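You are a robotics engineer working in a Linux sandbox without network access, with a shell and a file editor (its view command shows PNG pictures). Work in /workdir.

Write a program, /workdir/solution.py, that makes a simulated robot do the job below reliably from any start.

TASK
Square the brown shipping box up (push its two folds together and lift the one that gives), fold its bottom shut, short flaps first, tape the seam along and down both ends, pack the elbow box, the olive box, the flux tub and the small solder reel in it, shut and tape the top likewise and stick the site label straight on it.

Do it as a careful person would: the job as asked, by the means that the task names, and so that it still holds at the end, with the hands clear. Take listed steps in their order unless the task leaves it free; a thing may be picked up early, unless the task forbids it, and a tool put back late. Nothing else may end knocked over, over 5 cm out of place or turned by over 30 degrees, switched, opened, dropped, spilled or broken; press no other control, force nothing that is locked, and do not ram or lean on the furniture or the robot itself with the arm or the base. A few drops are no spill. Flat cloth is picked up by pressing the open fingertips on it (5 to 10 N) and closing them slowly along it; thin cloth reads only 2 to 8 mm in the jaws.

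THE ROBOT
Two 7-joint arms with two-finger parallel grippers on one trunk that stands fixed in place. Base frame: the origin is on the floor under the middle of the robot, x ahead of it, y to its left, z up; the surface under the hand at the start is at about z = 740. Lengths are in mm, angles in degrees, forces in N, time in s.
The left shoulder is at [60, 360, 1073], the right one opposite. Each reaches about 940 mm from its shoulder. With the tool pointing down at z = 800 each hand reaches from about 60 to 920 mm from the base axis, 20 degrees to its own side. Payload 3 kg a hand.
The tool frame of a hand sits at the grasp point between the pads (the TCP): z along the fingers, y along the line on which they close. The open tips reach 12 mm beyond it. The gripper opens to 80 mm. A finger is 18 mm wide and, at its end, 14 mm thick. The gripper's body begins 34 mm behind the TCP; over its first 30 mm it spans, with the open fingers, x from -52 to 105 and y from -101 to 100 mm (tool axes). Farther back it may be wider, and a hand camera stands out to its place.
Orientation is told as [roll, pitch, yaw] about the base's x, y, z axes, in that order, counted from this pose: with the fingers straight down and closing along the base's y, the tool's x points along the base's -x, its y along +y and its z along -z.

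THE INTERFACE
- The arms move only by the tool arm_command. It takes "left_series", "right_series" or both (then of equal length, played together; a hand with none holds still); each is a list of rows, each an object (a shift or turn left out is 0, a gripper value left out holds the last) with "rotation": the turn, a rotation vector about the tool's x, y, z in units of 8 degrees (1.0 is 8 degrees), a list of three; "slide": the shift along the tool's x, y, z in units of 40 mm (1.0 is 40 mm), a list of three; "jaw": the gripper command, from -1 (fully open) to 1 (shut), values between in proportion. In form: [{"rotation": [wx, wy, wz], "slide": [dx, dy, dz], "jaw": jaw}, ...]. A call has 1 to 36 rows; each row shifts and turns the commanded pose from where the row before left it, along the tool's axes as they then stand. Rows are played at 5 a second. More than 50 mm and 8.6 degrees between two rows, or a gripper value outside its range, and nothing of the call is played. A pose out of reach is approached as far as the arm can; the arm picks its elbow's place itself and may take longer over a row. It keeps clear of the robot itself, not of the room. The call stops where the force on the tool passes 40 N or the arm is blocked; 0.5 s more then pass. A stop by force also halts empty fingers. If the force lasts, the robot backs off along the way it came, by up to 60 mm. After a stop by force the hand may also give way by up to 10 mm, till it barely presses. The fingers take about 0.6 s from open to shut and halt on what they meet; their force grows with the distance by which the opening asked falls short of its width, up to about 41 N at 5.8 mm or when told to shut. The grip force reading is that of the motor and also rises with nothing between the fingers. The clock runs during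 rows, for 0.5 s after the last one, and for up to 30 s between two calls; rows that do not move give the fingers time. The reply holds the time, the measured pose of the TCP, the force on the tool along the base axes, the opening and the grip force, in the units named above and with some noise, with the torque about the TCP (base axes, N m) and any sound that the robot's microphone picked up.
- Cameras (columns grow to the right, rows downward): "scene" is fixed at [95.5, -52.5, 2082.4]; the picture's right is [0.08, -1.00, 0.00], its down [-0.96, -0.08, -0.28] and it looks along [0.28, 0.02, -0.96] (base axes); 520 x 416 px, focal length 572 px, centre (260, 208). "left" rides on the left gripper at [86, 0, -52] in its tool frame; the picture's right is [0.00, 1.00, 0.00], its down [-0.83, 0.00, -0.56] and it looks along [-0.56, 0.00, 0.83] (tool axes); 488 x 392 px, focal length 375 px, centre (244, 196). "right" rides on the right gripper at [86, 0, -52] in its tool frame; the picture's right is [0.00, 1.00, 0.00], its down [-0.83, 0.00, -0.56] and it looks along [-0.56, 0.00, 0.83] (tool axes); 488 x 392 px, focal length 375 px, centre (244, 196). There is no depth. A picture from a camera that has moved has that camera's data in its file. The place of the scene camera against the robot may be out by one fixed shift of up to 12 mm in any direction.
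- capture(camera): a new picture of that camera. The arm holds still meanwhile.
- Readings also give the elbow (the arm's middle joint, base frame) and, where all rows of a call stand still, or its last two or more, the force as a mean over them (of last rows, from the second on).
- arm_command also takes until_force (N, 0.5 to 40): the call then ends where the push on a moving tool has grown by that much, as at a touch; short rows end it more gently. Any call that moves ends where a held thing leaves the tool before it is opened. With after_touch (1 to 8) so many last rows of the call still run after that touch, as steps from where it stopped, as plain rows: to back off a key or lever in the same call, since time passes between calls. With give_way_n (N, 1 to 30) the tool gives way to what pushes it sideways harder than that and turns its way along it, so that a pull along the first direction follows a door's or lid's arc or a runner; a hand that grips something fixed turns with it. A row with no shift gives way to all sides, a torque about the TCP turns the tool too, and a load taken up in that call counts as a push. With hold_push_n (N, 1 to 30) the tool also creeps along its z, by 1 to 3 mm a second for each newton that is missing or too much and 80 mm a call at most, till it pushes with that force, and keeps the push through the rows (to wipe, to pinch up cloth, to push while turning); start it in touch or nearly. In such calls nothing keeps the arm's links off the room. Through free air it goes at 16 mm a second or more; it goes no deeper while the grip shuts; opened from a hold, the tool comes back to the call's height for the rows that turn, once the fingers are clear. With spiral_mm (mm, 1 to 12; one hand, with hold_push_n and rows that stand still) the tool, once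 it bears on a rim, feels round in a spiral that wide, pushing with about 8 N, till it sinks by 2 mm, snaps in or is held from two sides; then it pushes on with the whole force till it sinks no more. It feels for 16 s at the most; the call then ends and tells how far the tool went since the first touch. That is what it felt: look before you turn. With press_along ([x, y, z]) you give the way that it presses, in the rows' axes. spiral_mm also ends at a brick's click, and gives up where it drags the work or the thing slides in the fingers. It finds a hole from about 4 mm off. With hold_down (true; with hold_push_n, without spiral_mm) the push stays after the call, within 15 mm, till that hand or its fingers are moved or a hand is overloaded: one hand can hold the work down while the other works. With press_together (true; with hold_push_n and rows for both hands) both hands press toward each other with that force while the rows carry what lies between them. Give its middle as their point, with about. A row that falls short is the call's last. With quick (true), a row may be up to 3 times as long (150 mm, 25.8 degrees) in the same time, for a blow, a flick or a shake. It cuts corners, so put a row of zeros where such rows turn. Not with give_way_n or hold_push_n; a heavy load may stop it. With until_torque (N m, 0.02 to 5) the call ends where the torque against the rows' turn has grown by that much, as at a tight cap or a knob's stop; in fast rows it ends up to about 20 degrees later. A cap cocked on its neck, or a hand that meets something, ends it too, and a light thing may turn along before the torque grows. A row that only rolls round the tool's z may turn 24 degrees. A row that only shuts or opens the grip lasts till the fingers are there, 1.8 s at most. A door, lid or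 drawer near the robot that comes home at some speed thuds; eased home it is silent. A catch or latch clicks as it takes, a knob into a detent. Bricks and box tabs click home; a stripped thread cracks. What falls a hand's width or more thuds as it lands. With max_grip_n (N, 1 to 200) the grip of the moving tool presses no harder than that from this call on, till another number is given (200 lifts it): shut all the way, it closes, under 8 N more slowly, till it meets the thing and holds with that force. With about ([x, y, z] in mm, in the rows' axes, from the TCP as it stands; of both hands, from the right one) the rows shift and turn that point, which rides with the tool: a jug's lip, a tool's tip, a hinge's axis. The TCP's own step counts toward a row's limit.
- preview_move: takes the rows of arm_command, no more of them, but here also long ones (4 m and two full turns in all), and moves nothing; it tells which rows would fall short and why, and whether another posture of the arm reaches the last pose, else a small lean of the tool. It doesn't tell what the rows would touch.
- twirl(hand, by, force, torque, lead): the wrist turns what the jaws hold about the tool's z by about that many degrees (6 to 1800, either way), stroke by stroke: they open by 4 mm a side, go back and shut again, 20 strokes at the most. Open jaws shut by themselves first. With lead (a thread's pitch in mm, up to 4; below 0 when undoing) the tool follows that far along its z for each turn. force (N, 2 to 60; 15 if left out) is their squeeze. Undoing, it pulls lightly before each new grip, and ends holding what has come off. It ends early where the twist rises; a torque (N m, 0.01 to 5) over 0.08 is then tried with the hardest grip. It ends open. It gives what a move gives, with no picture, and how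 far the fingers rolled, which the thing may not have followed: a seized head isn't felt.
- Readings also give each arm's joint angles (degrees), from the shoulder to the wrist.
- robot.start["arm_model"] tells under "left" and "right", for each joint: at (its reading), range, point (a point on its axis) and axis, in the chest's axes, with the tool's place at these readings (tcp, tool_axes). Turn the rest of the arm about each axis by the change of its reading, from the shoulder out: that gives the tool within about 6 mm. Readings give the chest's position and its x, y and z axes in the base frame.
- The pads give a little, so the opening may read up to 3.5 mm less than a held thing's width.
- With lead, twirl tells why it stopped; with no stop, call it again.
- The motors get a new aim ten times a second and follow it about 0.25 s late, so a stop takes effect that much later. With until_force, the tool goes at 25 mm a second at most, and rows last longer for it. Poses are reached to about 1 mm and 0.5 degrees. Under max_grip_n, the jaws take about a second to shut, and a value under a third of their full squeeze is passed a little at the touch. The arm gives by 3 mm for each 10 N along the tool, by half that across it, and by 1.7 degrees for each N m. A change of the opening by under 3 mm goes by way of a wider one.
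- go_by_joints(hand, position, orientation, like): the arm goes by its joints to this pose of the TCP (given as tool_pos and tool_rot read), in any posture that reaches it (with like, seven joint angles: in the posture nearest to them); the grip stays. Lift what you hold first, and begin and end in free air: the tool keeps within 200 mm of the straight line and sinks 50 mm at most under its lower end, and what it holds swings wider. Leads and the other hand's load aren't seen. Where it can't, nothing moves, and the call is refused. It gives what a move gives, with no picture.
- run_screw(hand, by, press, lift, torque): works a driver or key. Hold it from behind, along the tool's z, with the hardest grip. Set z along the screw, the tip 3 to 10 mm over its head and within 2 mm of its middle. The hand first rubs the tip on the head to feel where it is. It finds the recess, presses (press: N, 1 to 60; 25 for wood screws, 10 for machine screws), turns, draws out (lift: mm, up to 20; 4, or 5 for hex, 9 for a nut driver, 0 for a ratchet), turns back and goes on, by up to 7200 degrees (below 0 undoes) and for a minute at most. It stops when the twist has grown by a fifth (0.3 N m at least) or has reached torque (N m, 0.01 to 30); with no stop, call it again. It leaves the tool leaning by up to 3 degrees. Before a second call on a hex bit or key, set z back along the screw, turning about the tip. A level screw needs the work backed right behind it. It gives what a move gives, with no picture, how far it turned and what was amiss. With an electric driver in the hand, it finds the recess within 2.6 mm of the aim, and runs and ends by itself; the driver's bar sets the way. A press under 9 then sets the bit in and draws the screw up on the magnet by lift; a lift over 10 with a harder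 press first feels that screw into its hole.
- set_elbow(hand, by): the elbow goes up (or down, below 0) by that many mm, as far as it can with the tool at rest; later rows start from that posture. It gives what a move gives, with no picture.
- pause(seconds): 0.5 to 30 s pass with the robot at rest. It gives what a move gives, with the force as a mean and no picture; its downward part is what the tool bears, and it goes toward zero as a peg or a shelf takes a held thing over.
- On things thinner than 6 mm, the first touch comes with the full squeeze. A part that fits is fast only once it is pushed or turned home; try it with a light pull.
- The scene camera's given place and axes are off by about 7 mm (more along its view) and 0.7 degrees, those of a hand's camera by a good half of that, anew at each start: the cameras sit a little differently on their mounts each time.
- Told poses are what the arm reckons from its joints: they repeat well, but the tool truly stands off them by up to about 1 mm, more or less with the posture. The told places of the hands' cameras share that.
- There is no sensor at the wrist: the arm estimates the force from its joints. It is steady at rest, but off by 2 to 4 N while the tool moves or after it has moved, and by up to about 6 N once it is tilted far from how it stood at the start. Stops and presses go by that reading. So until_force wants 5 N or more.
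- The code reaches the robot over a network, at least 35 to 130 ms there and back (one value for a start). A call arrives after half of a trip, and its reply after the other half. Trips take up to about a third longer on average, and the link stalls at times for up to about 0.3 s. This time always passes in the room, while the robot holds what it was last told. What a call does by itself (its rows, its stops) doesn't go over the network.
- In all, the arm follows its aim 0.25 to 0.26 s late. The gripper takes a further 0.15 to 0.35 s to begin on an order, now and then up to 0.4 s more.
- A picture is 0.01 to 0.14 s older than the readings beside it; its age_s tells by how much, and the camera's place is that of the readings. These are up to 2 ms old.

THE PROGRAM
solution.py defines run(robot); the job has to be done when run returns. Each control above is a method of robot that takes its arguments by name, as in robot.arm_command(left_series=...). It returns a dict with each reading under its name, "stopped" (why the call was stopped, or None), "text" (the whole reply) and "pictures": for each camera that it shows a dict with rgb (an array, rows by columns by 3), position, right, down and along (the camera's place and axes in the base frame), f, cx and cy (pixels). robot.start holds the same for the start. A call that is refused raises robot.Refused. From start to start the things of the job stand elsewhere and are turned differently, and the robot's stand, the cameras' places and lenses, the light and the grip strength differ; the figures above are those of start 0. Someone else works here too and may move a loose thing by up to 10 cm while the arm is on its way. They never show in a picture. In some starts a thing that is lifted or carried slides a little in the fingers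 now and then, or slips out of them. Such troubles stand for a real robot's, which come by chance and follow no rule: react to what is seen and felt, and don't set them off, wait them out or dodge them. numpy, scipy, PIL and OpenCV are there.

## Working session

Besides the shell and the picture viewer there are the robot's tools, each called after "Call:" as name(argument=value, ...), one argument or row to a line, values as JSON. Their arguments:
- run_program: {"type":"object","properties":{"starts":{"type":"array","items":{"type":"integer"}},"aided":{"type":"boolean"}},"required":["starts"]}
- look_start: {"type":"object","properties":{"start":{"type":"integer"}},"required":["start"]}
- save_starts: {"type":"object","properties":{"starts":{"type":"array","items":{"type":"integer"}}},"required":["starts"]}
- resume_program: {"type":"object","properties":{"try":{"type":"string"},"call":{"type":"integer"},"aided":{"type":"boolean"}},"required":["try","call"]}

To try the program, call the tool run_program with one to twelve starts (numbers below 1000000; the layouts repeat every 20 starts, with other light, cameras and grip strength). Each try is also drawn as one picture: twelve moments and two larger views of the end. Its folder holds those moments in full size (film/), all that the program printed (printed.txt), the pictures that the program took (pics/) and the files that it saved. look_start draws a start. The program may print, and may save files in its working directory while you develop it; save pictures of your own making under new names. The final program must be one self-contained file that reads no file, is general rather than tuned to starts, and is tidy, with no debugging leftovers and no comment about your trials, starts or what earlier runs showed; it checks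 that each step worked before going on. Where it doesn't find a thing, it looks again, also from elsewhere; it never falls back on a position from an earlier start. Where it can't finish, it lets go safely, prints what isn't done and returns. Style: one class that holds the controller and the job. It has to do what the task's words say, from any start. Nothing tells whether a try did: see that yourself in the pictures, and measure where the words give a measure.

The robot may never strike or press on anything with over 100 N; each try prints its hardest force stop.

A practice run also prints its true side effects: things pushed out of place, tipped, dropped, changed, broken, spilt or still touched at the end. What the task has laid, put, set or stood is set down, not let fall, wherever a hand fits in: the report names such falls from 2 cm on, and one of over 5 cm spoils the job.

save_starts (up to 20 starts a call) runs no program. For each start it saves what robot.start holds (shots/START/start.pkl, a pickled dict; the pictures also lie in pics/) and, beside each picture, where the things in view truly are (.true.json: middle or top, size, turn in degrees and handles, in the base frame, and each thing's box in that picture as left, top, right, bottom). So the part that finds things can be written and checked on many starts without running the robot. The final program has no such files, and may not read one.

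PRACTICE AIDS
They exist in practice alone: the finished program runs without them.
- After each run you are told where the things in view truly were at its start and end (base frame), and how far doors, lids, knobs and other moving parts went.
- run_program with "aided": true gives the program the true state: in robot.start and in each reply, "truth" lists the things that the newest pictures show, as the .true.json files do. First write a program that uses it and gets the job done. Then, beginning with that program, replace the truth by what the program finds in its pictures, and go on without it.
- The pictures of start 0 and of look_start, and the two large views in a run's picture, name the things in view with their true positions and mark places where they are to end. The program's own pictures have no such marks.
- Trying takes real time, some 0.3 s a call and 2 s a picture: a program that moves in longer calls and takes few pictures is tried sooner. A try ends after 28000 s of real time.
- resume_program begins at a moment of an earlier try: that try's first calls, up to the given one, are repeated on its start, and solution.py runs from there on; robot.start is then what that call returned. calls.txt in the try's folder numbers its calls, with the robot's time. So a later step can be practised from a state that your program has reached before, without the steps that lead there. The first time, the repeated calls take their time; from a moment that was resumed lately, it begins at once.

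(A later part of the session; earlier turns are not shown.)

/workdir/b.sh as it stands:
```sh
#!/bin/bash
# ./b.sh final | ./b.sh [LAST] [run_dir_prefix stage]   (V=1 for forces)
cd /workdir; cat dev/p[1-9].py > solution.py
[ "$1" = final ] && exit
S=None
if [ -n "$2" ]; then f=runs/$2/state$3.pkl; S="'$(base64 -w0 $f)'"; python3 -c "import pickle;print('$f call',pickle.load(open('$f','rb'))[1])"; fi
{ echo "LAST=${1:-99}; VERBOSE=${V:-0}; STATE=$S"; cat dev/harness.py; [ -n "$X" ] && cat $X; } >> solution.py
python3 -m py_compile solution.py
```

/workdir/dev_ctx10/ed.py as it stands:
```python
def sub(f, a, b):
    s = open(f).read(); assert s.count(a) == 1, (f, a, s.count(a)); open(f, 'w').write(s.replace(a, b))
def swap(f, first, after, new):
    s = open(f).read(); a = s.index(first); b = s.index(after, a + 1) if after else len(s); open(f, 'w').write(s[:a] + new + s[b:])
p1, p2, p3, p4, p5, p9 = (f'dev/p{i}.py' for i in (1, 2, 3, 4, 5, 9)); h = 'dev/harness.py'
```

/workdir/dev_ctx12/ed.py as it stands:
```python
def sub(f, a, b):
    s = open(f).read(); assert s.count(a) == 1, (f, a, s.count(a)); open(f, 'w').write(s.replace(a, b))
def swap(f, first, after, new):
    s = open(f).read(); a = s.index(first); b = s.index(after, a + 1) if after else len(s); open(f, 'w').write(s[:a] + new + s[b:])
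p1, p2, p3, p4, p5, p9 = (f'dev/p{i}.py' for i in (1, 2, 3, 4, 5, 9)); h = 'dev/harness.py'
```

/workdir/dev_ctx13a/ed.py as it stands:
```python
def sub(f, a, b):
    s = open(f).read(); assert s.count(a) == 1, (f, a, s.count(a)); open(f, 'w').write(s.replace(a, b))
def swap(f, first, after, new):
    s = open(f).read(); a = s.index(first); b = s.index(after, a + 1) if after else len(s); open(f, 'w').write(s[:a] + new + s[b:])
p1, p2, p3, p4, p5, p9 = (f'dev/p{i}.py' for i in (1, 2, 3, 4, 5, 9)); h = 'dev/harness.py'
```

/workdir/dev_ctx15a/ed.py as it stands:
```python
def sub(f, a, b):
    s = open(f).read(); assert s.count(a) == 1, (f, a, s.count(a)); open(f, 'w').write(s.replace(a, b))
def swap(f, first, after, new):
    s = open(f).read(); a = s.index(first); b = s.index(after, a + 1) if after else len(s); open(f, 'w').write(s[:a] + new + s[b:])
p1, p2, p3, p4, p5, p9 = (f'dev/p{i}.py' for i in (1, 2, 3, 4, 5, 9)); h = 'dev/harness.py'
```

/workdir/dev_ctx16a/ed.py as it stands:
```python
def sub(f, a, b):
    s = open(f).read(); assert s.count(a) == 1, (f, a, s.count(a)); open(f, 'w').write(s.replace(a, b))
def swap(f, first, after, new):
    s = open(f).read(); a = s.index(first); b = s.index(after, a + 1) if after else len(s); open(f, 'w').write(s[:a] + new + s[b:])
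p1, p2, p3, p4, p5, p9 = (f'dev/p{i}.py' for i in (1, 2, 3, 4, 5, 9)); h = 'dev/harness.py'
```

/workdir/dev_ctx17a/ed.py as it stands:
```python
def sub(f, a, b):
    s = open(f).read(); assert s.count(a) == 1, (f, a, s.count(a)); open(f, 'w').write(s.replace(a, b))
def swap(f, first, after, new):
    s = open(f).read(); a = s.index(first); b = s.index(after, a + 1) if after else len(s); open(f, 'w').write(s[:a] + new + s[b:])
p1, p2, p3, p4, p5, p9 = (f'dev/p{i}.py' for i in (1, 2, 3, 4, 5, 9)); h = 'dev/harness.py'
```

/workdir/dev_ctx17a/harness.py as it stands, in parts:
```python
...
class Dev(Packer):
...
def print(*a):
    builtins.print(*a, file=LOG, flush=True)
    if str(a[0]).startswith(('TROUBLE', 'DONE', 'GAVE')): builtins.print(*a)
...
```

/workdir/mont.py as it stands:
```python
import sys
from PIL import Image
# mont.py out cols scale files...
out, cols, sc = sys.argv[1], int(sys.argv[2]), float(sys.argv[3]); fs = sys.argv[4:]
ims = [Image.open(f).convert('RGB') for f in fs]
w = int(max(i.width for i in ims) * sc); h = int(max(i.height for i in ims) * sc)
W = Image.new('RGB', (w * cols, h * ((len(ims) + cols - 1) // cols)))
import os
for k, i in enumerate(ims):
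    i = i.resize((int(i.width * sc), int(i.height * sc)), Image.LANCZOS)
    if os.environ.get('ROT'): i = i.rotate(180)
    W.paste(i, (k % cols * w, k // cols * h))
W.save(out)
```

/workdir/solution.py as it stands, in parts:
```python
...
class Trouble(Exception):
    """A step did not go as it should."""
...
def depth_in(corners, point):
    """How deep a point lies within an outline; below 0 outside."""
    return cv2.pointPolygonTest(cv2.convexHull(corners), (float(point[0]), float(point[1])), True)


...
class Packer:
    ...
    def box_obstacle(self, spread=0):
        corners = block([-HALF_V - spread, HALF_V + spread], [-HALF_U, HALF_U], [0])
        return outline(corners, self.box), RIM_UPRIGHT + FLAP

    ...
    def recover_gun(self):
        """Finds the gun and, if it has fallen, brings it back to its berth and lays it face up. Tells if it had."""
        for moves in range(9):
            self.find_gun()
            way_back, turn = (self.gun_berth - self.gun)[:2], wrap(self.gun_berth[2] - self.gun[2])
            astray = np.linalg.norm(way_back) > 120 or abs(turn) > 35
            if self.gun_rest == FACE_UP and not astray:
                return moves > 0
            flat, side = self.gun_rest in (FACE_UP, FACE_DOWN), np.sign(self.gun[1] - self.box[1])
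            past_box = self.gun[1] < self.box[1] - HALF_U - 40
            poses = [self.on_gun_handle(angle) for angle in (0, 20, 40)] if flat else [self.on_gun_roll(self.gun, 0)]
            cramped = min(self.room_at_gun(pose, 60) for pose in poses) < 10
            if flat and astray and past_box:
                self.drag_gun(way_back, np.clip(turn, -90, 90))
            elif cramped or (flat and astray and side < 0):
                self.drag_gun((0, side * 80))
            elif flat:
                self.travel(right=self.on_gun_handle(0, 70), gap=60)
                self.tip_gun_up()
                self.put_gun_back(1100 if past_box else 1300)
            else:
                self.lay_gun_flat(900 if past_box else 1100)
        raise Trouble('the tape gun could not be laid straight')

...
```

```bash
cd /workdir; cat > /tmp/e.py <<'EOF'
exec(open('dev/ed.py').read())
sub(p3, '''                return moves > 0
''', '''                return moves > 0
            if depth_in(self.box_obstacle()[0], self.gun) > 0:
                raise Trouble('the tape gun lies on the box')
''')
EOF
python3 /tmp/e.py; ./b.sh final; python3 -m py_compile solution.py; python3 -m pyflakes solution.py 2>&1 | head; awk 'length > 121' solution.py | wc -l; grep -n 'print\|truth\|open(' solution.py; rm -rf dev_ctx17a; cp -r dev dev_ctx17a; md5sum solution.py
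```

```text
python3.13: No module named pyflakes
0
636:        printed = sizes[:2] if name in self.dropped and length > width else sizes[:1]
638:            return find_as({size: item_top(name, size) for size in printed})
1678:            print(f'Trouble: {trouble}')
1695:                print('Not done:', ', '.join(name for name, _ in steps[number:]))
1697:        print('The box is packed, taped and labelled.')
4ae2e240c8f2a355a655178e72286ab9  solution.py
```

Call:
run_program(
  starts=[211,212,213,214,215,216,217,218,219,220,221,222],
)

```text
start 211: the program ran to its end; ended at 966 s after 385 calls; force stops 0; side effects: none; picture: runs/147_start211/film.png
truly, at the start (base frame, mm): elbow box middle [444.0, 267.0, 764.0], turned -168.0 degrees; brown shipping box inside top [425.0, -90.0, 828.0], turned -86.0 degrees; olive box middle [330.0, 334.0, 760.0], turned -168.0 degrees; flux tub middle [346.0, 246.0, 764.0], turned -168.0 degrees; small solder reel middle [429.0, 356.0, 759.0], turned -168.0 degrees; site label middle [614.0, 183.0, 815.0], turned -96.0 degrees; brown shipping box front top flap middle [563.0, -79.0, 742.0], turned to 0.0 degrees (shut 90.0, open 0.0); brown shipping box left top flap middle [556.0, -44.0, 749.0], turned to 0.0 degrees (shut 90.0, open 0.0); brown shipping box left wall middle [466.0, -51.0, 749.0], turned to 2.0 degrees (shut 90.0, open 0.0); shipping box leaflet middle [800.0, -133.0, 873.0], turned -96.0 degrees; brown shipping box back top flap middle [576.0, -248.0, 752.0], turned to 0.0 degrees (shut 90.0, open 0.0); brown shipping box back wall middle [482.0, -255.0, 752.0], turned to 178.0 degrees (shut 90.0, open 0.0); brown shipping box left bottom flap middle [377.0, -58.0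, 749.0], turned to 0.0 degrees (shut 90.0, open 0.0); brown shipping box right wall middle [485.0, -291.0, 745.0], turned to 2.0 degrees (shut 90.0, open 0.0); brown shipping box front bottom flap middle [375.0, -93.0, 742.0], turned to 0.0 degrees (shut 90.0, open 0.0); order tray middle [390.0, 301.0, 746.0], turned -168.0 degrees
truly, at the end (base frame, mm): brown shipping box middle [582.0, -161.0, 792.0], turned -90.0 degrees; site label middle [454.0, -158.0, 845.0], turned 180.0 degrees; red tape gun middle [518.0, -441.0, 769.0], turned 2.0 degrees; brown shipping box right top flap middle [495.0, -237.0, 839.0], turned to 90.0 degrees (shut 90.0, open 0.0); order tray middle [390.0, 301.0, 746.0], turned -168.0 degrees; brown shipping box right wall middle [494.0, -280.0, 792.0], turned to 91.4 degrees (shut 90.0, open 0.0); label feeder middle [639.0, 180.0, 777.0], turned -96.0 degrees
truly, parts that move: brown shipping box front top flap turns from 90 (shut) to 0 (open) degrees: 0 at the start, -43.8 to 90.3 on the way, 90.1 at the end; brown shipping box left top flap turns from 90 (shut) to 0 (open) degrees: 0 at the start, 0 to 149.4 on the way, 90.6 at the end; brown shipping box left wall turns from 90 (shut) to 0 (open) degrees: 2 at the start, 2 to 130.9 on the way, 91.4 at the end; brown shipping box back top flap turns from 90 (shut) to 0 (open) degrees: 0 at the start, -41.1 to 90.3 on the way, 90.2 at the end; brown shipping box back wall turns from 90 (shut) to 0 (open) degrees: 178 at the start, 49.1 to 178 on the way, 88.6 at the end; brown shipping box left bottom flap turns from 90 (shut) to 0 (open) degrees: 0 at the start, 0 to 147.3 on the way, 89.7 at the end; brown shipping box right wall turns from 90 (shut) to 0 (open) degrees: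 2 at the start, 2 to 130.9 on the way, 91.4 at the end; brown shipping box front bottom flap turns from 90 (shut) to 0 (open) degrees: 0 at the start, 0 to 90.3 on the way, 90 at the end
The box is packed, taped and labelled.

start 212: the program ran to its end; ended at 956 s after 386 calls; force stops 0; side effects: none; picture: runs/147_start212/film.png
truly, at the start (base frame, mm): elbow box middle [516.0, 337.0, 764.0], turned -102.0 degrees; brown shipping box inside top [423.0, -89.0, 828.0], turned -102.0 degrees; olive box middle [408.0, 260.0, 760.0], turned -102.0 degrees; flux tub middle [496.0, 239.0, 764.0], turned -102.0 degrees; small solder reel middle [429.0, 360.0, 759.0], turned -102.0 degrees; site label middle [675.0, 148.0, 815.0], turned -63.0 degrees; brown shipping box left wall middle [474.0, -64.0, 749.0], turned to 2.0 degrees (shut 90.0, open 0.0); brown shipping box left top flap middle [562.0, -82.0, 749.0], turned to 0.0 degrees (shut 90.0, open 0.0); brown shipping box left bottom flap middle [386.0, -45.0, 749.0], turned to 0.0 degrees (shut 90.0, open 0.0); brown shipping box front top flap middle [558.0, -117.0, 742.0], turned to 0.0 degrees (shut 90.0, open 0.0); brown shipping box front bottom flap middle [375.0, -79.0, 742.0], turned to 0.0 degrees (shut 90.0, open 0.0); order tray middle [463.0, 302.0, 746.0], turned -102.0 degrees; brown shipping box back wall middle [431.0, -264.0, 752.0], turned to 178.0 degrees (shut 90.0, open 0.0); brown shipping box back top flap middle [523.0, -284.0, 752.0], turned to 0.0 degrees (shut 90.0, open 0.0); brown shipping box back bottom flap middle [340.0, -245.0, 752.0], turned to 0.0 degrees (shut 90.0, open 0.0); label feeder middle [698.0, 159.0, 777.0], turned -63.0 degrees
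truly, at the end (base frame, mm): brown shipping box middle [574.0, -159.0, 792.0], turned -90.0 degrees; site label middle [444.0, -158.0, 845.0], turned 179.0 degrees; red tape gun middle [495.0, -501.0, 769.0], turned 26.0 degrees; order tray middle [463.0, 302.0, 746.0], turned -102.0 degrees; brown shipping box right top flap middle [488.0, -235.0, 839.0], turned to 90.0 degrees (shut 90.0, open 0.0); brown shipping box right wall middle [487.0, -278.0, 792.0], turned to 91.2 degrees (shut 90.0, open 0.0)
truly, parts that move: brown shipping box left wall turns from 90 (shut) to 0 (open) degrees: 2 at the start, 2 to 129.2 on the way, 91.2 at the end; brown shipping box left top flap turns from 90 (shut) to 0 (open) degrees: 0 at the start, 0 to 148.5 on the way, 90 at the end; brown shipping box left bottom flap turns from 90 (shut) to 0 (open) degrees: 0 at the start, 0 to 149.6 on the way, 89.7 at the end; brown shipping box front top flap turns from 90 (shut) to 0 (open) degrees: 0 at the start, -43.7 to 90.3 on the way, 90.1 at the end; brown shipping box front bottom flap turns from 90 (shut) to 0 (open) degrees: 0 at the start, 0 to 90.3 on the way, 90 at the end; brown shipping box back wall turns from 90 (shut) to 0 (open) degrees: 178 at the start, 50.8 to 178 on the way, 88.8 at the end; brown shipping box back top flap turns from 90 (shut) to 0 (open) degrees: 0 at the start, -42.3 to 90.3 on the way, 90.2 at the end; brown shipping box back bottom flap turns from 90 (shut) to 0 (open) degrees: 0 at the start, 0 to 90.3 on the way, 90 at the end
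The box is packed, taped and labelled.

start 213: the program ran to its end; ended at 954 s after 370 calls; force stops 0; side effects: none; picture: runs/147_start213/film.png
truly, at the start (base frame, mm): brown shipping box middle [510.0, -95.0, 742.0], turned -114.0 degrees; elbow box middle [429.0, 324.0, 764.0], turned -24.0 degrees; brown shipping box inside top [469.0, -77.0, 828.0], turned -114.0 degrees; olive box middle [482.0, 203.0, 760.0], turned -24.0 degrees; flux tub middle [521.0, 284.0, 764.0], turned -24.0 degrees; small solder reel middle [388.0, 244.0, 759.0], turned -24.0 degrees; site label middle [649.0, 174.0, 815.0], turned -96.0 degrees; brown shipping box left wall middle [525.0, -63.0, 749.0], turned to 2.0 degrees (shut 90.0, open 0.0); brown shipping box left bottom flap middle [443.0, -26.0, 749.0], turned to 0.0 degrees (shut 90.0, open 0.0); brown shipping box left top flap middle [606.0, -100.0, 749.0], turned to 0.0 degrees (shut 90.0, open 0.0); brown shipping box front bottom flap middle [425.0, -56.0, 742.0], turned to 0.0 degrees (shut 90.0, open 0.0); brown shipping box front top flap middle [595.0, -134.0, 742.0], turned to 0.0 degrees (shut 90.0, open 0.0); order tray middle [452.0, 265.0, 746.0], turned -24.0 degrees; brown shipping box back wall middle [440.0, -250.0, 752.0], turned to 178.0 degrees (shut 90.0, open 0.0); brown shipping box back bottom flap middle [354.0, -211.0, 752.0], turned to 0.0 degrees (shut 90.0, open 0.0); label feeder middle [674.0, 171.0, 777.0], turned -96.0 degrees
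truly, at the end (base frame, mm): brown shipping box middle [583.0, -157.0, 792.0], turned -87.0 degrees; site label middle [454.0, -166.0, 845.0], turned -177.0 degrees; red tape gun middle [543.0, -510.0, 769.0], turned -18.0 degrees; order tray middle [452.0, 265.0, 746.0], turned -24.0 degrees; brown shipping box right top flap middle [502.0, -239.0, 839.0], turned to 90.0 degrees (shut 90.0, open 0.0); brown shipping box right wall middle [503.0, -282.0, 792.0], turned to 91.3 degrees (shut 90.0, open 0.0)
truly, parts that move: brown shipping box left wall turns from 90 (shut) to 0 (open) degrees: 2 at the start, 2 to 131.2 on the way, 91.3 at the end; brown shipping box left bottom flap turns from 90 (shut) to 0 (open) degrees: 0 at the start, 0 to 148.9 on the way, 89.7 at the end; brown shipping box left top flap turns from 90 (shut) to 0 (open) degrees: 0 at the start, 0 to 148.8 on the way, 90.1 at the end; brown shipping box front bottom flap turns from 90 (shut) to 0 (open) degrees: 0 at the start, 0 to 90.3 on the way, 90 at the end; brown shipping box front top flap turns from 90 (shut) to 0 (open) degrees: 0 at the start, -43.1 to 90.3 on the way, 90.1 at the end; brown shipping box back wall turns from 90 (shut) to 0 (open) degrees: 178 at the start, 48.8 to 178 on the way, 88.7 at the end; brown shipping box back bottom flap turns from 90 (shut) to 0 (open) degrees: 0 at the start, 0 to 90.3 on the way, 90 at the end; brown shipping box right top flap turns from 90 (shut) to 0 (open) degrees: -0 at the start, -0 to 143.8 on the way, 90 at the end
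The box is packed, taped and labelled.

start 214: the program ran to its end; ended at 972 s after 382 calls; force stops 0; side effects: none; picture: runs/147_start214/film.png
truly, at the start (base frame, mm): elbow box middle [438.0, 370.0, 764.0], turned -73.0 degrees; brown shipping box inside top [375.0, -33.0, 828.0], turned -92.0 degrees; olive box middle [382.0, 251.0, 760.0], turned -73.0 degrees; flux tub middle [468.0, 275.0, 764.0], turned -73.0 degrees; small solder reel middle [351.0, 348.0, 759.0], turned -73.0 degrees; site label middle [599.0, 202.0, 815.0], turned -101.0 degrees; brown shipping box left top flap middle [510.0, -2.0, 749.0], turned to 0.0 degrees (shut 90.0, open 0.0); brown shipping box left wall middle [420.0, 0.0, 749.0], turned to 2.0 degrees (shut 90.0, open 0.0); brown shipping box front top flap middle [513.0, -38.0, 742.0], turned to 0.0 degrees (shut 90.0, open 0.0); brown shipping box left bottom flap middle [331.0, 3.0, 749.0], turned to 0.0 degrees (shut 90.0, open 0.0); brown shipping box front bottom flap middle [326.0, -32.0, 742.0], turned to 0.0 degrees (shut 90.0, open 0.0); brown shipping box back top flap middle [508.0, -207.0, 752.0], turned to 0.0 degrees (shut 90.0, open 0.0); brown shipping box back wall middle [414.0, -204.0, 752.0], turned to 178.0 degrees (shut 90.0, open 0.0); label feeder middle [625.0, 197.0, 777.0], turned -101.0 degrees; order tray middle [409.0, 314.0, 746.0], turned -73.0 degrees; brown shipping box back bottom flap middle [320.0, -202.0, 752.0], turned to 0.0 degrees (shut 90.0, open 0.0)
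truly, at the end (base frame, mm): brown shipping box middle [577.0, -159.0, 792.0], turned -91.0 degrees; site label middle [448.0, -162.0, 845.0], turned 179.0 degrees; red tape gun middle [475.0, -486.0, 769.0], turned -18.0 degrees; brown shipping box right top flap middle [490.0, -237.0, 839.0], turned to 90.0 degrees (shut 90.0, open 0.0); order tray middle [409.0, 314.0, 746.0], turned -73.0 degrees; brown shipping box right wall middle [489.0, -280.0, 792.0], turned to 90.4 degrees (shut 90.0, open 0.0); label feeder middle [625.0, 197.0, 777.0], turned -101.0 degrees
truly, parts that move: brown shipping box left top flap turns from 90 (shut) to 0 (open) degrees: 0 at the start, 0 to 146.1 on the way, 90 at the end; brown shipping box left wall turns from 90 (shut) to 0 (open) degrees: 2 at the start, 2 to 131 on the way, 90.4 at the end; brown shipping box front top flap turns from 90 (shut) to 0 (open) degrees: 0 at the start, -43.5 to 90.3 on the way, 90.1 at the end; brown shipping box left bottom flap turns from 90 (shut) to 0 (open) degrees: 0 at the start, 0 to 150.2 on the way, 89.7 at the end; brown shipping box front bottom flap turns from 90 (shut) to 0 (open) degrees: 0 at the start, 0 to 90.4 on the way, 90 at the end; brown shipping box back top flap turns from 90 (shut) to 0 (open) degrees: 0 at the start, -42.8 to 90.3 on the way, 90.2 at the end; brown shipping box back wall turns from 90 (shut) to 0 (open) degrees: 178 at the start, 49 to 178 on the way, 89.6 at the end; brown shipping box back bottom flap turns from 90 (shut) to 0 (open) degrees: 0 at the start, 0 to 90.3 on the way, 90 at the end
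The box is packed, taped and labelled.

start 215: the program ran to its end; ended at 966 s after 391 calls; force stops 0; side effects: none; picture: runs/147_start215/film.png
truly, at the start (base frame, mm): elbow box middle [422.0, 160.0, 764.0], turned -82.0 degrees; brown shipping box inside top [418.0, -193.0, 828.0], turned -104.0 degrees; olive box middle [345.0, 52.0, 760.0], turned -82.0 degrees; flux tub middle [435.0, 61.0, 764.0], turned -82.0 degrees; small solder reel middle [332.0, 153.0, 759.0], turned -82.0 degrees; site label middle [615.0, 90.0, 815.0], turned -119.0 degrees; label feeder middle [638.0, 78.0, 777.0], turned -119.0 degrees; brown shipping box back wall middle [420.0, -368.0, 752.0], turned to 178.0 degrees (shut 90.0, open 0.0); brown shipping box left wall middle [470.0, -169.0, 749.0], turned to 2.0 degrees (shut 90.0, open 0.0); brown shipping box back top flap middle [511.0, -391.0, 752.0], turned to 0.0 degrees (shut 90.0, open 0.0); brown shipping box front top flap middle [553.0, -226.0, 742.0], turned to 0.0 degrees (shut 90.0, open 0.0); brown shipping box left top flap middle [557.0, -191.0, 749.0], turned to 0.0 degrees (shut 90.0, open 0.0); brown shipping box back bottom flap middle [329.0, -345.0, 752.0], turned to 0.0 degrees (shut 90.0, open 0.0); brown shipping box front bottom flap middle [371.0, -181.0, 742.0], turned to 0.0 degrees (shut 90.0, open 0.0); brown shipping box left bottom flap middle [383.0, -148.0, 749.0], turned to 0.0 degrees (shut 90.0, open 0.0); order tray middle [383.0, 109.0, 746.0], turned -82.0 degrees
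truly, at the end (base frame, mm): brown shipping box middle [575.0, -169.0, 792.0], turned -90.0 degrees; site label middle [447.0, -174.0, 845.0], turned 179.0 degrees; red tape gun middle [455.0, -589.0, 769.0], turned -1.0 degrees; brown shipping box right top flap middle [489.0, -246.0, 839.0], turned to 90.0 degrees (shut 90.0, open 0.0); brown shipping box right wall middle [488.0, -289.0, 792.0], turned to 90.9 degrees (shut 90.0, open 0.0)
truly, parts that move: brown shipping box back wall turns from 90 (shut) to 0 (open) degrees: 178 at the start, 49.4 to 178 on the way, 89.1 at the end; brown shipping box left wall turns from 90 (shut) to 0 (open) degrees: 2 at the start, 2 to 130.6 on the way, 90.9 at the end; brown shipping box back top flap turns from 90 (shut) to 0 (open) degrees: 0 at the start, -42.9 to 90.3 on the way, 90.2 at the end; brown shipping box front top flap turns from 90 (shut) to 0 (open) degrees: 0 at the start, -42.9 to 90.3 on the way, 90.1 at the end; brown shipping box left top flap turns from 90 (shut) to 0 (open) degrees: 0 at the start, 0 to 148.7 on the way, 90 at the end; brown shipping box back bottom flap turns from 90 (shut) to 0 (open) degrees: 0 at the start, 0 to 90.3 on the way, 90 at the end; brown shipping box front bottom flap turns from 90 (shut) to 0 (open) degrees: 0 at the start, 0 to 90.3 on the way, 90 at the end; brown shipping box left bottom flap turns from 90 (shut) to 0 (open) degrees: 0 at the start, 0 to 149 on the way, 89.7 at the end
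The box is packed, taped and labelled.

start 216: the program ran to its end; ended at 1027 s after 416 calls; force stops 0; side effects: none; picture: runs/147_start216/film.png
truly, at the start (base frame, mm): elbow box middle [466.0, 239.0, 764.0], turned -93.0 degrees; brown shipping box inside top [468.0, -204.0, 828.0], turned -63.0 degrees; olive box middle [371.0, 147.0, 760.0], turned -93.0 degrees; flux tub middle [460.0, 139.0, 764.0], turned -93.0 degrees; small solder reel middle [376.0, 248.0, 759.0], turned -93.0 degrees; site label middle [664.0, 73.0, 815.0], turned -75.0 degrees; brown shipping box back wall middle [586.0, -335.0, 752.0], turned to 178.0 degrees (shut 90.0, open 0.0); brown shipping box back bottom flap middle [502.0, -378.0, 752.0], turned to 0.0 degrees (shut 90.0, open 0.0); brown shipping box left wall middle [492.0, -153.0, 749.0], turned to 2.0 degrees (shut 90.0, open 0.0); brown shipping box front bottom flap middle [424.0, -227.0, 742.0], turned to 0.0 degrees (shut 90.0, open 0.0); brown shipping box left bottom flap middle [412.0, -194.0, 749.0], turned to 0.0 degrees (shut 90.0, open 0.0); brown shipping box back top flap middle [669.0, -292.0, 752.0], turned to 0.0 degrees (shut 90.0, open 0.0); brown shipping box front top flap middle [591.0, -141.0, 742.0], turned to 0.0 degrees (shut 90.0, open 0.0); brown shipping box left top flap middle [572.0, -111.0, 749.0], turned to 0.0 degrees (shut 90.0, open 0.0); order tray middle [418.0, 196.0, 746.0], turned -93.0 degrees; label feeder middle [689.0, 80.0, 777.0], turned -75.0 degrees
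truly, at the end (base frame, mm): brown shipping box middle [575.0, -161.0, 792.0], turned -90.0 degrees; site label middle [445.0, -160.0, 845.0], turned 179.0 degrees; brown shipping box right top flap middle [489.0, -238.0, 839.0], turned to 89.9 degrees (shut 90.0, open 0.0); brown shipping box right wall middle [488.0, -281.0, 792.0], turned to 91.3 degrees (shut 90.0, open 0.0); order tray middle [419.0, 196.0, 746.0], turned -93.0 degrees; red tape gun middle [599.0, -584.0, 769.0], turned -26.0 degrees
truly, parts that move: brown shipping box back wall turns from 90 (shut) to 0 (open) degrees: 178 at the start, 49 to 178 on the way, 88.7 at the end; brown shipping box back bottom flap turns from 90 (shut) to 0 (open) degrees: 0 at the start, 0 to 90.3 on the way, 90 at the end; brown shipping box left wall turns from 90 (shut) to 0 (open) degrees: 2 at the start, 2 to 131 on the way, 91.3 at the end; brown shipping box front bottom flap turns from 90 (shut) to 0 (open) degrees: 0 at the start, 0 to 90.3 on the way, 90 at the end; brown shipping box left bottom flap turns from 90 (shut) to 0 (open) degrees: 0 at the start, 0 to 148.2 on the way, 89.7 at the end; brown shipping box back top flap turns from 90 (shut) to 0 (open) degrees: 0 at the start, -42.5 to 90.3 on the way, 90.2 at the end; brown shipping box front top flap turns from 90 (shut) to 0 (open) degrees: 0 at the start, -43.1 to 90.3 on the way, 90.1 at the end; brown shipping box left top flap turns from 90 (shut) to 0 (open) degrees: 0 at the start, 0 to 147.3 on the way, 89.9 at the end
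Trouble: what was held slipped out of the fingers
Trouble: what was held slipped out of the fingers
The box is packed, taped and labelled.

start 217: the program ran to its end; ended at 975 s after 396 calls; force stops 0; side effects: none; picture: runs/147_start217/film.png
truly, at the start (base frame, mm): elbow box middle [359.0, 72.0, 764.0], turned 91.0 degrees; brown shipping box inside top [400.0, -135.0, 828.0], turned -90.0 degrees; olive box middle [448.0, 169.0, 760.0], turned 91.0 degrees; flux tub middle [358.0, 172.0, 764.0], turned 91.0 degrees; small solder reel middle [450.0, 67.0, 759.0], turned 91.0 degrees; site label middle [589.0, 90.0, 815.0], turned -90.0 degrees; label feeder middle [615.0, 90.0, 777.0], turned -90.0 degrees; shipping box leaflet middle [815.0, -220.0, 873.0], turned -90.0 degrees; order tray middle [404.0, 117.0, 746.0], turned 91.0 degrees; brown shipping box back top flap middle [539.0, -305.0, 752.0], turned to 0.0 degrees (shut 90.0, open 0.0); brown shipping box front top flap middle [539.0, -135.0, 742.0], turned to 0.0 degrees (shut 90.0, open 0.0); brown shipping box back wall middle [445.0, -305.0, 752.0], turned to 178.0 degrees (shut 90.0, open 0.0); brown shipping box left top flap middle [535.0, -100.0, 749.0], turned to 0.0 degrees (shut 90.0, open 0.0); brown shipping box left wall middle [445.0, -100.0, 749.0], turned to 2.0 degrees (shut 90.0, open 0.0); brown shipping box back bottom flap middle [351.0, -305.0, 752.0], turned to 0.0 degrees (shut 90.0, open 0.0); red tape gun middle [465.0, -540.0, 769.0], turned 0.0 degrees
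truly, at the end (base frame, mm): brown shipping box middle [576.0, -160.0, 792.0], turned -90.0 degrees; site label middle [449.0, -158.0, 845.0], turned 179.0 degrees; red tape gun middle [463.0, -539.0, 769.0], turned 0.0 degrees; brown shipping box right top flap middle [490.0, -236.0, 839.0], turned to 90.0 degrees (shut 90.0, open 0.0); brown shipping box right wall middle [489.0, -279.0, 792.0], turned to 91.4 degrees (shut 90.0, open 0.0); order tray middle [404.0, 117.0, 746.0], turned 91.0 degrees
truly, parts that move: brown shipping box back top flap turns from 90 (shut) to 0 (open) degrees: 0 at the start, -42.4 to 90.3 on the way, 90.3 at the end; brown shipping box front top flap turns from 90 (shut) to 0 (open) degrees: 0 at the start, -43.3 to 90.3 on the way, 90.2 at the end; brown shipping box back wall turns from 90 (shut) to 0 (open) degrees: 178 at the start, 48.6 to 178 on the way, 88.6 at the end; brown shipping box left top flap turns from 90 (shut) to 0 (open) degrees: 0 at the start, 0 to 148.4 on the way, 90 at the end; brown shipping box left wall turns from 90 (shut) to 0 (open) degrees: 2 at the start, 2 to 131.4 on the way, 91.4 at the end; brown shipping box back bottom flap turns from 90 (shut) to 0 (open) degrees: 0 at the start, 0 to 90.3 on the way, 90 at the end; brown shipping box right wall turns from 90 (shut) to 0 (open) degrees: 2 at the start, 2 to 131.4 on the way, 91.4 at the end; brown shipping box right bottom flap turns from 90 (shut) to 0 (open) degrees: -0 at the start, -0 to 149.3 on the way, 89.7 at the end
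The box is packed, taped and labelled.

start 218: the program ran to its end; ended at 1600 s after 660 calls; force stops 0; side effects: none; picture: runs/147_start218/film.png
truly, at the start (base frame, mm): brown shipping box middle [519.0, -36.0, 742.0], turned -75.0 degrees; elbow box middle [500.0, 262.0, 764.0], turned -157.0 degrees; brown shipping box inside top [475.0, -47.0, 828.0], turned -75.0 degrees; olive box middle [376.0, 308.0, 760.0], turned -157.0 degrees; flux tub middle [407.0, 224.0, 764.0], turned -157.0 degrees; small solder reel middle [470.0, 347.0, 759.0], turned -157.0 degrees; site label middle [671.0, 218.0, 815.0], turned -86.0 degrees; order tray middle [441.0, 287.0, 746.0], turned -157.0 degrees; brown shipping box left bottom flap middle [423.0, -25.0, 749.0], turned to 0.0 degrees (shut 90.0, open 0.0); brown shipping box front bottom flap middle [428.0, -60.0, 742.0], turned to 0.0 degrees (shut 90.0, open 0.0); brown shipping box left wall middle [510.0, -2.0, 749.0], turned to 2.0 degrees (shut 90.0, open 0.0); brown shipping box back bottom flap middle [470.0, -224.0, 752.0], turned to 0.0 degrees (shut 90.0, open 0.0); label feeder middle [697.0, 220.0, 777.0], turned -86.0 degrees; brown shipping box left top flap middle [597.0, 21.0, 749.0], turned to 0.0 degrees (shut 90.0, open 0.0); brown shipping box front top flap middle [609.0, -12.0, 742.0], turned to 0.0 degrees (shut 90.0, open 0.0); brown shipping box back wall middle [561.0, -200.0, 752.0], turned to 178.0 degrees (shut 90.0, open 0.0)
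truly, at the end (base frame, mm): brown shipping box middle [576.0, -163.0, 792.0], turned -90.0 degrees; site label middle [445.0, -160.0, 845.0], turned 179.0 degrees; brown shipping box right top flap middle [490.0, -241.0, 839.0], turned to 90.0 degrees (shut 90.0, open 0.0); order tray middle [441.0, 287.0, 746.0], turned -157.0 degrees; red tape gun middle [581.0, -456.0, 769.0], turned 17.0 degrees; brown shipping box right wall middle [489.0, -284.0, 792.0], turned to 90.8 degrees (shut 90.0, open 0.0)
truly, parts that move: brown shipping box left bottom flap turns from 90 (shut) to 0 (open) degrees: 0 at the start, 0 to 146.8 on the way, 89.7 at the end; brown shipping box front bottom flap turns from 90 (shut) to 0 (open) degrees: 0 at the start, 0 to 90.3 on the way, 90 at the end; brown shipping box left wall turns from 90 (shut) to 0 (open) degrees: 2 at the start, 2 to 130.5 on the way, 90.8 at the end; brown shipping box back bottom flap turns from 90 (shut) to 0 (open) degrees: 0 at the start, 0 to 90.3 on the way, 90 at the end; brown shipping box left top flap turns from 90 (shut) to 0 (open) degrees: 0 at the start, 0 to 154.1 on the way, 93.4 at the end; brown shipping box front top flap turns from 90 (shut) to 0 (open) degrees: 0 at the start, -42.9 to 90.4 on the way, 90 at the end; brown shipping box back wall turns from 90 (shut) to 0 (open) degrees: 178 at the start, 49.5 to 178 on the way, 89.2 at the end; brown shipping box right bottom flap turns from 90 (shut) to 0 (open) degrees: -0 at the start, -0 to 148.1 on the way, 89.7 at the end
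Trouble: the tape does not run the whole way
Trouble: the tape does not stick
Trouble: the tape does not stick
Trouble: the tape does not run the whole way
The box is packed, taped and labelled.

start 219: the program ran to its end; ended at 961 s after 389 calls; force stops 0; side effects: none; picture: runs/147_start219/film.png
truly, at the start (base frame, mm): elbow box middle [485.0, 100.0, 764.0], turned -179.0 degrees; brown shipping box inside top [481.0, -181.0, 828.0], turned -114.0 degrees; olive box middle [386.0, 188.0, 760.0], turned -179.0 degrees; flux tub middle [385.0, 98.0, 764.0], turned -179.0 degrees; small solder reel middle [488.0, 190.0, 759.0], turned -179.0 degrees; site label middle [635.0, 61.0, 815.0], turned -110.0 degrees; label feeder middle [659.0, 53.0, 777.0], turned -110.0 degrees; brown shipping box left wall middle [536.0, -167.0, 749.0], turned to 2.0 degrees (shut 90.0, open 0.0); brown shipping box left top flap middle [618.0, -204.0, 749.0], turned to 0.0 degrees (shut 90.0, open 0.0); brown shipping box front top flap middle [608.0, -237.0, 742.0], turned to 0.0 degrees (shut 90.0, open 0.0); brown shipping box back wall middle [453.0, -355.0, 752.0], turned to 178.0 degrees (shut 90.0, open 0.0); order tray middle [439.0, 144.0, 746.0], turned -179.0 degrees; brown shipping box left bottom flap middle [454.0, -131.0, 749.0], turned to 0.0 degrees (shut 90.0, open 0.0); brown shipping box front bottom flap middle [436.0, -161.0, 742.0], turned to 0.0 degrees (shut 90.0, open 0.0); brown shipping box back top flap middle [539.0, -393.0, 752.0], turned to 0.0 degrees (shut 90.0, open 0.0); brown shipping box back bottom flap middle [367.0, -317.0, 752.0], turned to 0.0 degrees (shut 90.0, open 0.0)
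truly, at the end (base frame, mm): brown shipping box middle [575.0, -163.0, 792.0], turned -91.0 degrees; site label middle [448.0, -151.0, 845.0], turned -180.0 degrees; red tape gun middle [552.0, -531.0, 769.0], turned -10.0 degrees; brown shipping box right top flap middle [488.0, -239.0, 839.0], turned to 90.6 degrees (shut 90.0, open 0.0); brown shipping box right wall middle [486.0, -282.0, 792.0], turned to 91.1 degrees (shut 90.0, open 0.0); order tray middle [439.0, 144.0, 746.0], turned -179.0 degrees
truly, parts that move: brown shipping box left wall turns from 90 (shut) to 0 (open) degrees: 2 at the start, 2 to 130.3 on the way, 91.1 at the end; brown shipping box left top flap turns from 90 (shut) to 0 (open) degrees: 0 at the start, 0 to 146.8 on the way, 89.9 at the end; brown shipping box front top flap turns from 90 (shut) to 0 (open) degrees: 0 at the start, -43.8 to 90.3 on the way, 90.2 at the end; brown shipping box back wall turns from 90 (shut) to 0 (open) degrees: 178 at the start, 49.7 to 178 on the way, 88.9 at the end; brown shipping box left bottom flap turns from 90 (shut) to 0 (open) degrees: 0 at the start, 0 to 148.5 on the way, 89.7 at the end; brown shipping box front bottom flap turns from 90 (shut) to 0 (open) degrees: 0 at the start, 0 to 90.4 on the way, 90 at the end; brown shipping box back top flap turns from 90 (shut) to 0 (open) degrees: 0 at the start, -42.8 to 90.3 on the way, 90.2 at the end; brown shipping box back bottom flap turns from 90 (shut) to 0 (open) degrees: 0 at the start, 0 to 90.3 on the way, 90 at the end
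The box is packed, taped and labelled.

start 220: the program ran to its end; ended at 1001 s after 389 calls; force stops 0; side effects: none; picture: runs/147_start220/film.png
truly, at the start (base frame, mm): elbow box middle [354.0, 299.0, 764.0], turned 6.0 degrees; brown shipping box inside top [384.0, -153.0, 828.0], turned -73.0 degrees; olive box middle [461.0, 220.0, 760.0], turned 6.0 degrees; flux tub middle [454.0, 310.0, 764.0], turned 6.0 degrees; small solder reel middle [359.0, 209.0, 759.0], turned 6.0 degrees; site label middle [590.0, 61.0, 815.0], turned -108.0 degrees; brown shipping box front top flap middle [517.0, -112.0, 742.0], turned to 0.0 degrees (shut 90.0, open 0.0); brown shipping box left top flap middle [503.0, -80.0, 749.0], turned to 0.0 degrees (shut 90.0, open 0.0); brown shipping box back top flap middle [567.0, -275.0, 752.0], turned to 0.0 degrees (shut 90.0, open 0.0); brown shipping box left wall middle [417.0, -106.0, 749.0], turned to 2.0 degrees (shut 90.0, open 0.0); order tray middle [404.0, 259.0, 746.0], turned 6.0 degrees; label feeder middle [615.0, 53.0, 777.0], turned -108.0 degrees; brown shipping box back wall middle [477.0, -302.0, 752.0], turned to 178.0 degrees (shut 90.0, open 0.0); brown shipping box left bottom flap middle [331.0, -133.0, 749.0], turned to 0.0 degrees (shut 90.0, open 0.0); brown shipping box front bottom flap middle [337.0, -167.0, 742.0], turned to 0.0 degrees (shut 90.0, open 0.0); shipping box leaflet middle [854.0, -196.0, 873.0], turned -93.0 degrees
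truly, at the end (base frame, mm): brown shipping box middle [581.0, -182.0, 792.0], turned -91.0 degrees; site label middle [453.0, -181.0, 845.0], turned 178.0 degrees; brown shipping box right top flap middle [493.0, -258.0, 839.0], turned to 90.0 degrees (shut 90.0, open 0.0); red tape gun middle [536.0, -565.0, 769.0], turned -10.0 degrees; brown shipping box right wall middle [491.0, -301.0, 792.0], turned to 90.9 degrees (shut 90.0, open 0.0); order tray middle [404.0, 259.0, 746.0], turned 6.0 degrees; brown shipping box back top flap middle [450.0, -177.0, 843.0], turned to 90.2 degrees (shut 90.0, open 0.0)
truly, parts that move: brown shipping box front top flap turns from 90 (shut) to 0 (open) degrees: 0 at the start, -43.8 to 90.3 on the way, 89.9 at the end; brown shipping box left top flap turns from 90 (shut) to 0 (open) degrees: 0 at the start, 0 to 148.7 on the way, 90.1 at the end; brown shipping box back top flap turns from 90 (shut) to 0 (open) degrees: 0 at the start, -41.5 to 90.3 on the way, 90.2 at the end; brown shipping box left wall turns from 90 (shut) to 0 (open) degrees: 2 at the start, 2 to 131.6 on the way, 90.9 at the end; brown shipping box back wall turns from 90 (shut) to 0 (open) degrees: 178 at the start, 48.4 to 178 on the way, 89.1 at the end; brown shipping box left bottom flap turns from 90 (shut) to 0 (open) degrees: 0 at the start, 0 to 143.9 on the way, 89.7 at the end; brown shipping box front bottom flap turns from 90 (shut) to 0 (open) degrees: 0 at the start, 0 to 90.4 on the way, 90 at the end; brown shipping box back bottom flap turns from 90 (shut) to 0 (open) degrees: 0 at the start, 0 to 90.3 on the way, 90 at the end
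Trouble: what was held slipped out of the fingers
The box is packed, taped and labelled.

start 221: the program ran to its end; ended at 319 s after 149 calls; force stops 0; side effects: order gun is still touched; picture: runs/147_start221/film.png
truly, at the start (base frame, mm): brown shipping box middle [571.0, -206.0, 742.0], turned -87.0 degrees; elbow box middle [623.0, 253.0, 764.0], turned -83.0 degrees; brown shipping box inside top [527.0, -209.0, 828.0], turned -87.0 degrees; olive box middle [545.0, 146.0, 760.0], turned -83.0 degrees; flux tub middle [635.0, 154.0, 764.0], turned -83.0 degrees; small solder reel middle [533.0, 248.0, 759.0], turned -83.0 degrees; site label middle [762.0, 26.0, 815.0], turned -84.0 degrees; brown shipping box left bottom flap middle [479.0, -176.0, 749.0], turned to 0.0 degrees (shut 90.0, open 0.0); brown shipping box front bottom flap middle [477.0, -212.0, 742.0], turned to 0.0 degrees (shut 90.0, open 0.0); brown shipping box left wall middle [569.0, -171.0, 749.0], turned to 2.0 degrees (shut 90.0, open 0.0); order tray middle [583.0, 203.0, 746.0], turned -83.0 degrees; brown shipping box left top flap middle [659.0, -166.0, 749.0], turned to 0.0 degrees (shut 90.0, open 0.0); brown shipping box front top flap middle [665.0, -201.0, 742.0], turned to 0.0 degrees (shut 90.0, open 0.0); brown shipping box back bottom flap middle [487.0, -381.0, 752.0], turned to 0.0 degrees (shut 90.0, open 0.0); brown shipping box back wall middle [581.0, -376.0, 752.0], turned to 178.0 degrees (shut 90.0, open 0.0); label feeder middle [788.0, 29.0, 777.0], turned -84.0 degrees
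truly, at the end (base frame, mm): brown shipping box middle [434.0, -153.0, 876.0], turned -94.0 degrees; elbow box middle [623.0, 253.0, 764.0], turned -83.0 degrees; brown shipping box inside top [520.0, -159.0, 921.0], turned -94.0 degrees; flux tub middle [635.0, 154.0, 764.0], turned -83.0 degrees; small solder reel middle [533.0, 248.0, 759.0], turned -83.0 degrees; site label middle [762.0, 26.0, 815.0], turned -84.0 degrees; red tape gun middle [632.0, -543.0, 1047.0], turned 16.0 degrees; brown shipping box left bottom flap middle [527.0, -79.0, 923.0], turned to 90.4 degrees (shut 90.0, open 0.0); brown shipping box front bottom flap middle [477.0, -156.0, 927.0], turned to 90.3 degrees (shut 90.0, open 0.0); brown shipping box left wall middle [529.0, -36.0, 876.0], turned to 91.2 degrees (shut 90.0, open 0.0); brown shipping box back bottom flap middle [564.0, -159.0, 927.0], turned to 90.2 degrees (shut 90.0, open 0.0); brown shipping box right bottom flap middle [514.0, -236.0, 923.0], turned to 90.9 degrees (shut 90.0, open 0.0); brown shipping box left top flap middle [529.0, -36.0, 787.0], turned to 0.0 degrees (shut 90.0, open 0.0); brown shipping box front top flap middle [435.0, -153.0, 783.0], turned to 1.7 degrees (shut 90.0, open 0.0); brown shipping box back wall middle [607.0, -162.0, 876.0], turned to 88.8 degrees (shut 90.0, open 0.0); brown shipping box right wall middle [512.0, -279.0, 876.0], turned to 91.2 degrees (shut 90.0, open 0.0)
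truly, parts that move: brown shipping box left bottom flap turns from 90 (shut) to 0 (open) degrees: 0 at the start, 0 to 147.6 on the way, 90.4 at the end; brown shipping box front bottom flap turns from 90 (shut) to 0 (open) degrees: 0 at the start, 0 to 90.3 on the way, 90.3 at the end; brown shipping box left wall turns from 90 (shut) to 0 (open) degrees: 2 at the start, 2 to 131 on the way, 91.2 at the end; brown shipping box left top flap turns from 90 (shut) to 0 (open) degrees: 0 at the start, 0 to 0 on the way, 0 at the end; brown shipping box front top flap turns from 90 (shut) to 0 (open) degrees: 0 at the start, 0 to 4.1 on the way, 1.7 at the end; brown shipping box back bottom flap turns from 90 (shut) to 0 (open) degrees: 0 at the start, 0 to 90.3 on the way, 90.2 at the end; brown shipping box back wall turns from 90 (shut) to 0 (open) degrees: 178 at the start, 49 to 178 on the way, 88.8 at the end; brown shipping box right bottom flap turns from 90 (shut) to 0 (open) degrees: -0 at the start, -0 to 150 on the way, 90.9 at the end
Trouble: a pose was out of reach
Trouble: the right hand found no way: it found no way there; nothing moved
Trouble: the right hand found no way: it found no way there; nothing moved
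Not done: tape its bottom, turn it on its side, turn it upright, spread its flaps, pack the elbow box, pack the olive box, pack the flux tub, pack the small solder reel, fold its top shut, tape its top, lay the label on, press the label down, return the tape gun

start 222: the program ran to its end; ended at 1018 s after 403 calls; force stops 0; side effects: none; picture: runs/147_start222/film.png
truly, at the start (base frame, mm): brown shipping box middle [503.0, -43.0, 742.0], turned -98.0 degrees; elbow box middle [415.0, 194.0, 764.0], turned 76.0 degrees; brown shipping box inside top [458.0, -36.0, 828.0], turned -98.0 degrees; olive box middle [525.0, 267.0, 760.0], turned 76.0 degrees; flux tub middle [438.0, 291.0, 764.0], turned 76.0 degrees; small solder reel middle [501.0, 167.0, 759.0], turned 76.0 degrees; site label middle [675.0, 143.0, 815.0], turned -80.0 degrees; brown shipping box back top flap middle [572.0, -224.0, 752.0], turned to 0.0 degrees (shut 90.0, open 0.0); brown shipping box front top flap middle [595.0, -56.0, 742.0], turned to 0.0 degrees (shut 90.0, open 0.0); brown shipping box back wall middle [479.0, -211.0, 752.0], turned to 178.0 degrees (shut 90.0, open 0.0); brown shipping box left top flap middle [597.0, -20.0, 749.0], turned to 0.0 degrees (shut 90.0, open 0.0); brown shipping box left wall middle [507.0, -8.0, 749.0], turned to 2.0 degrees (shut 90.0, open 0.0); brown shipping box back bottom flap middle [386.0, -198.0, 752.0], turned to 0.0 degrees (shut 90.0, open 0.0); brown shipping box front bottom flap middle [410.0, -30.0, 742.0], turned to 0.0 degrees (shut 90.0, open 0.0); brown shipping box left bottom flap middle [418.0, 5.0, 749.0], turned to 0.0 degrees (shut 90.0, open 0.0); order tray middle [469.0, 227.0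, 746.0], turned 76.0 degrees
truly, at the end (base frame, mm): brown shipping box middle [575.0, -160.0, 792.0], turned -89.0 degrees; site label middle [449.0, -161.0, 845.0], turned -180.0 degrees; red tape gun middle [517.0, -501.0, 769.0], turned -3.0 degrees; brown shipping box right top flap middle [490.0, -238.0, 839.0], turned to 90.0 degrees (shut 90.0, open 0.0); order tray middle [469.0, 227.0, 746.0], turned 76.0 degrees; brown shipping box right wall middle [490.0, -281.0, 792.0], turned to 91.2 degrees (shut 90.0, open 0.0)
truly, parts that move: brown shipping box back top flap turns from 90 (shut) to 0 (open) degrees: 0 at the start, -42.1 to 90.3 on the way, 90.2 at the end; brown shipping box front top flap turns from 90 (shut) to 0 (open) degrees: 0 at the start, -42.5 to 90.3 on the way, 90.1 at the end; brown shipping box back wall turns from 90 (shut) to 0 (open) degrees: 178 at the start, 49.5 to 178 on the way, 88.8 at the end; brown shipping box left top flap turns from 90 (shut) to 0 (open) degrees: 0 at the start, 0 to 149.3 on the way, 90.5 at the end; brown shipping box left wall turns from 90 (shut) to 0 (open) degrees: 2 at the start, 2 to 130.5 on the way, 91.2 at the end; brown shipping box back bottom flap turns from 90 (shut) to 0 (open) degrees: 0 at the start, 0 to 90.3 on the way, 90 at the end; brown shipping box front bottom flap turns from 90 (shut) to 0 (open) degrees: 0 at the start, 0 to 90.3 on the way, 90 at the end; brown shipping box left bottom flap turns from 90 (shut) to 0 (open) degrees: 0 at the start, 0 to 146.5 on the way, 89.7 at the end
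The box is packed, taped and labelled.
```

```bash
cd /workdir; tail -22 runs/147_start221/calls.txt | tr '\n' ';'; cat > dev/x.py <<'EOF'
def work(s):
    r = s.readings
    print('DONE', r['right_joint angles'], r['right_elbow'], r['right_tool_pos'], r['right_tool_rot'], r['right_finger_force'], r['text'][:400].replace('\n', ' | '))
Dev.work = work
EOF
X=dev/x.py ./b.sh
```

```text
123 280.2 s arm_command;124 281.8 s arm_command;125 282.5 s arm_command;126 283.3 s arm_command;127 284.1 s arm_command;128 284.9 s arm_command;129 287.1 s arm_command;130 292.7 s arm_command;131 294.7 s arm_command;132 298.8 s arm_command;133 301.0 s arm_command;134 303.2 s arm_command;135 305.8 s arm_command;136 307.0 s arm_command;137 308.0 s arm_command;138 309.4 s arm_command;139 311.6 s arm_command;140 313.5 s arm_command;141 315.7 s arm_command;142 316.7 s arm_command;143 317.8 s arm_command;144 318.8 s arm_command;
```

Call:
resume_program(
  try="runs/147_start221",
  call=145,
)

```text
refused: call: 1 to 144 in that try
```

```bash
cd /workdir; cat > dev/x.py <<'EOF'
def work(s):
    r = s.readings
    print('DONE', r['right_joint angles'], r['right_elbow'], r['right_tool_pos'], r['right_tool_rot'], r['right_finger_force'], [l for l in r['text'].splitlines() if 'reach' in l], r['left_tool_pos'], r['left_joint angles'])
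Dev.work = work
EOF
X=dev/x.py ./b.sh; python3 mont.py v/m.png 3 0.8 runs/147_start221/film/09_* runs/147_start221/film/10_* runs/147_start221/film/11_*; ls runs/147_start221/film | tail -3
```

```text
09_240s.png
10_284s.png
11_319s.png
```

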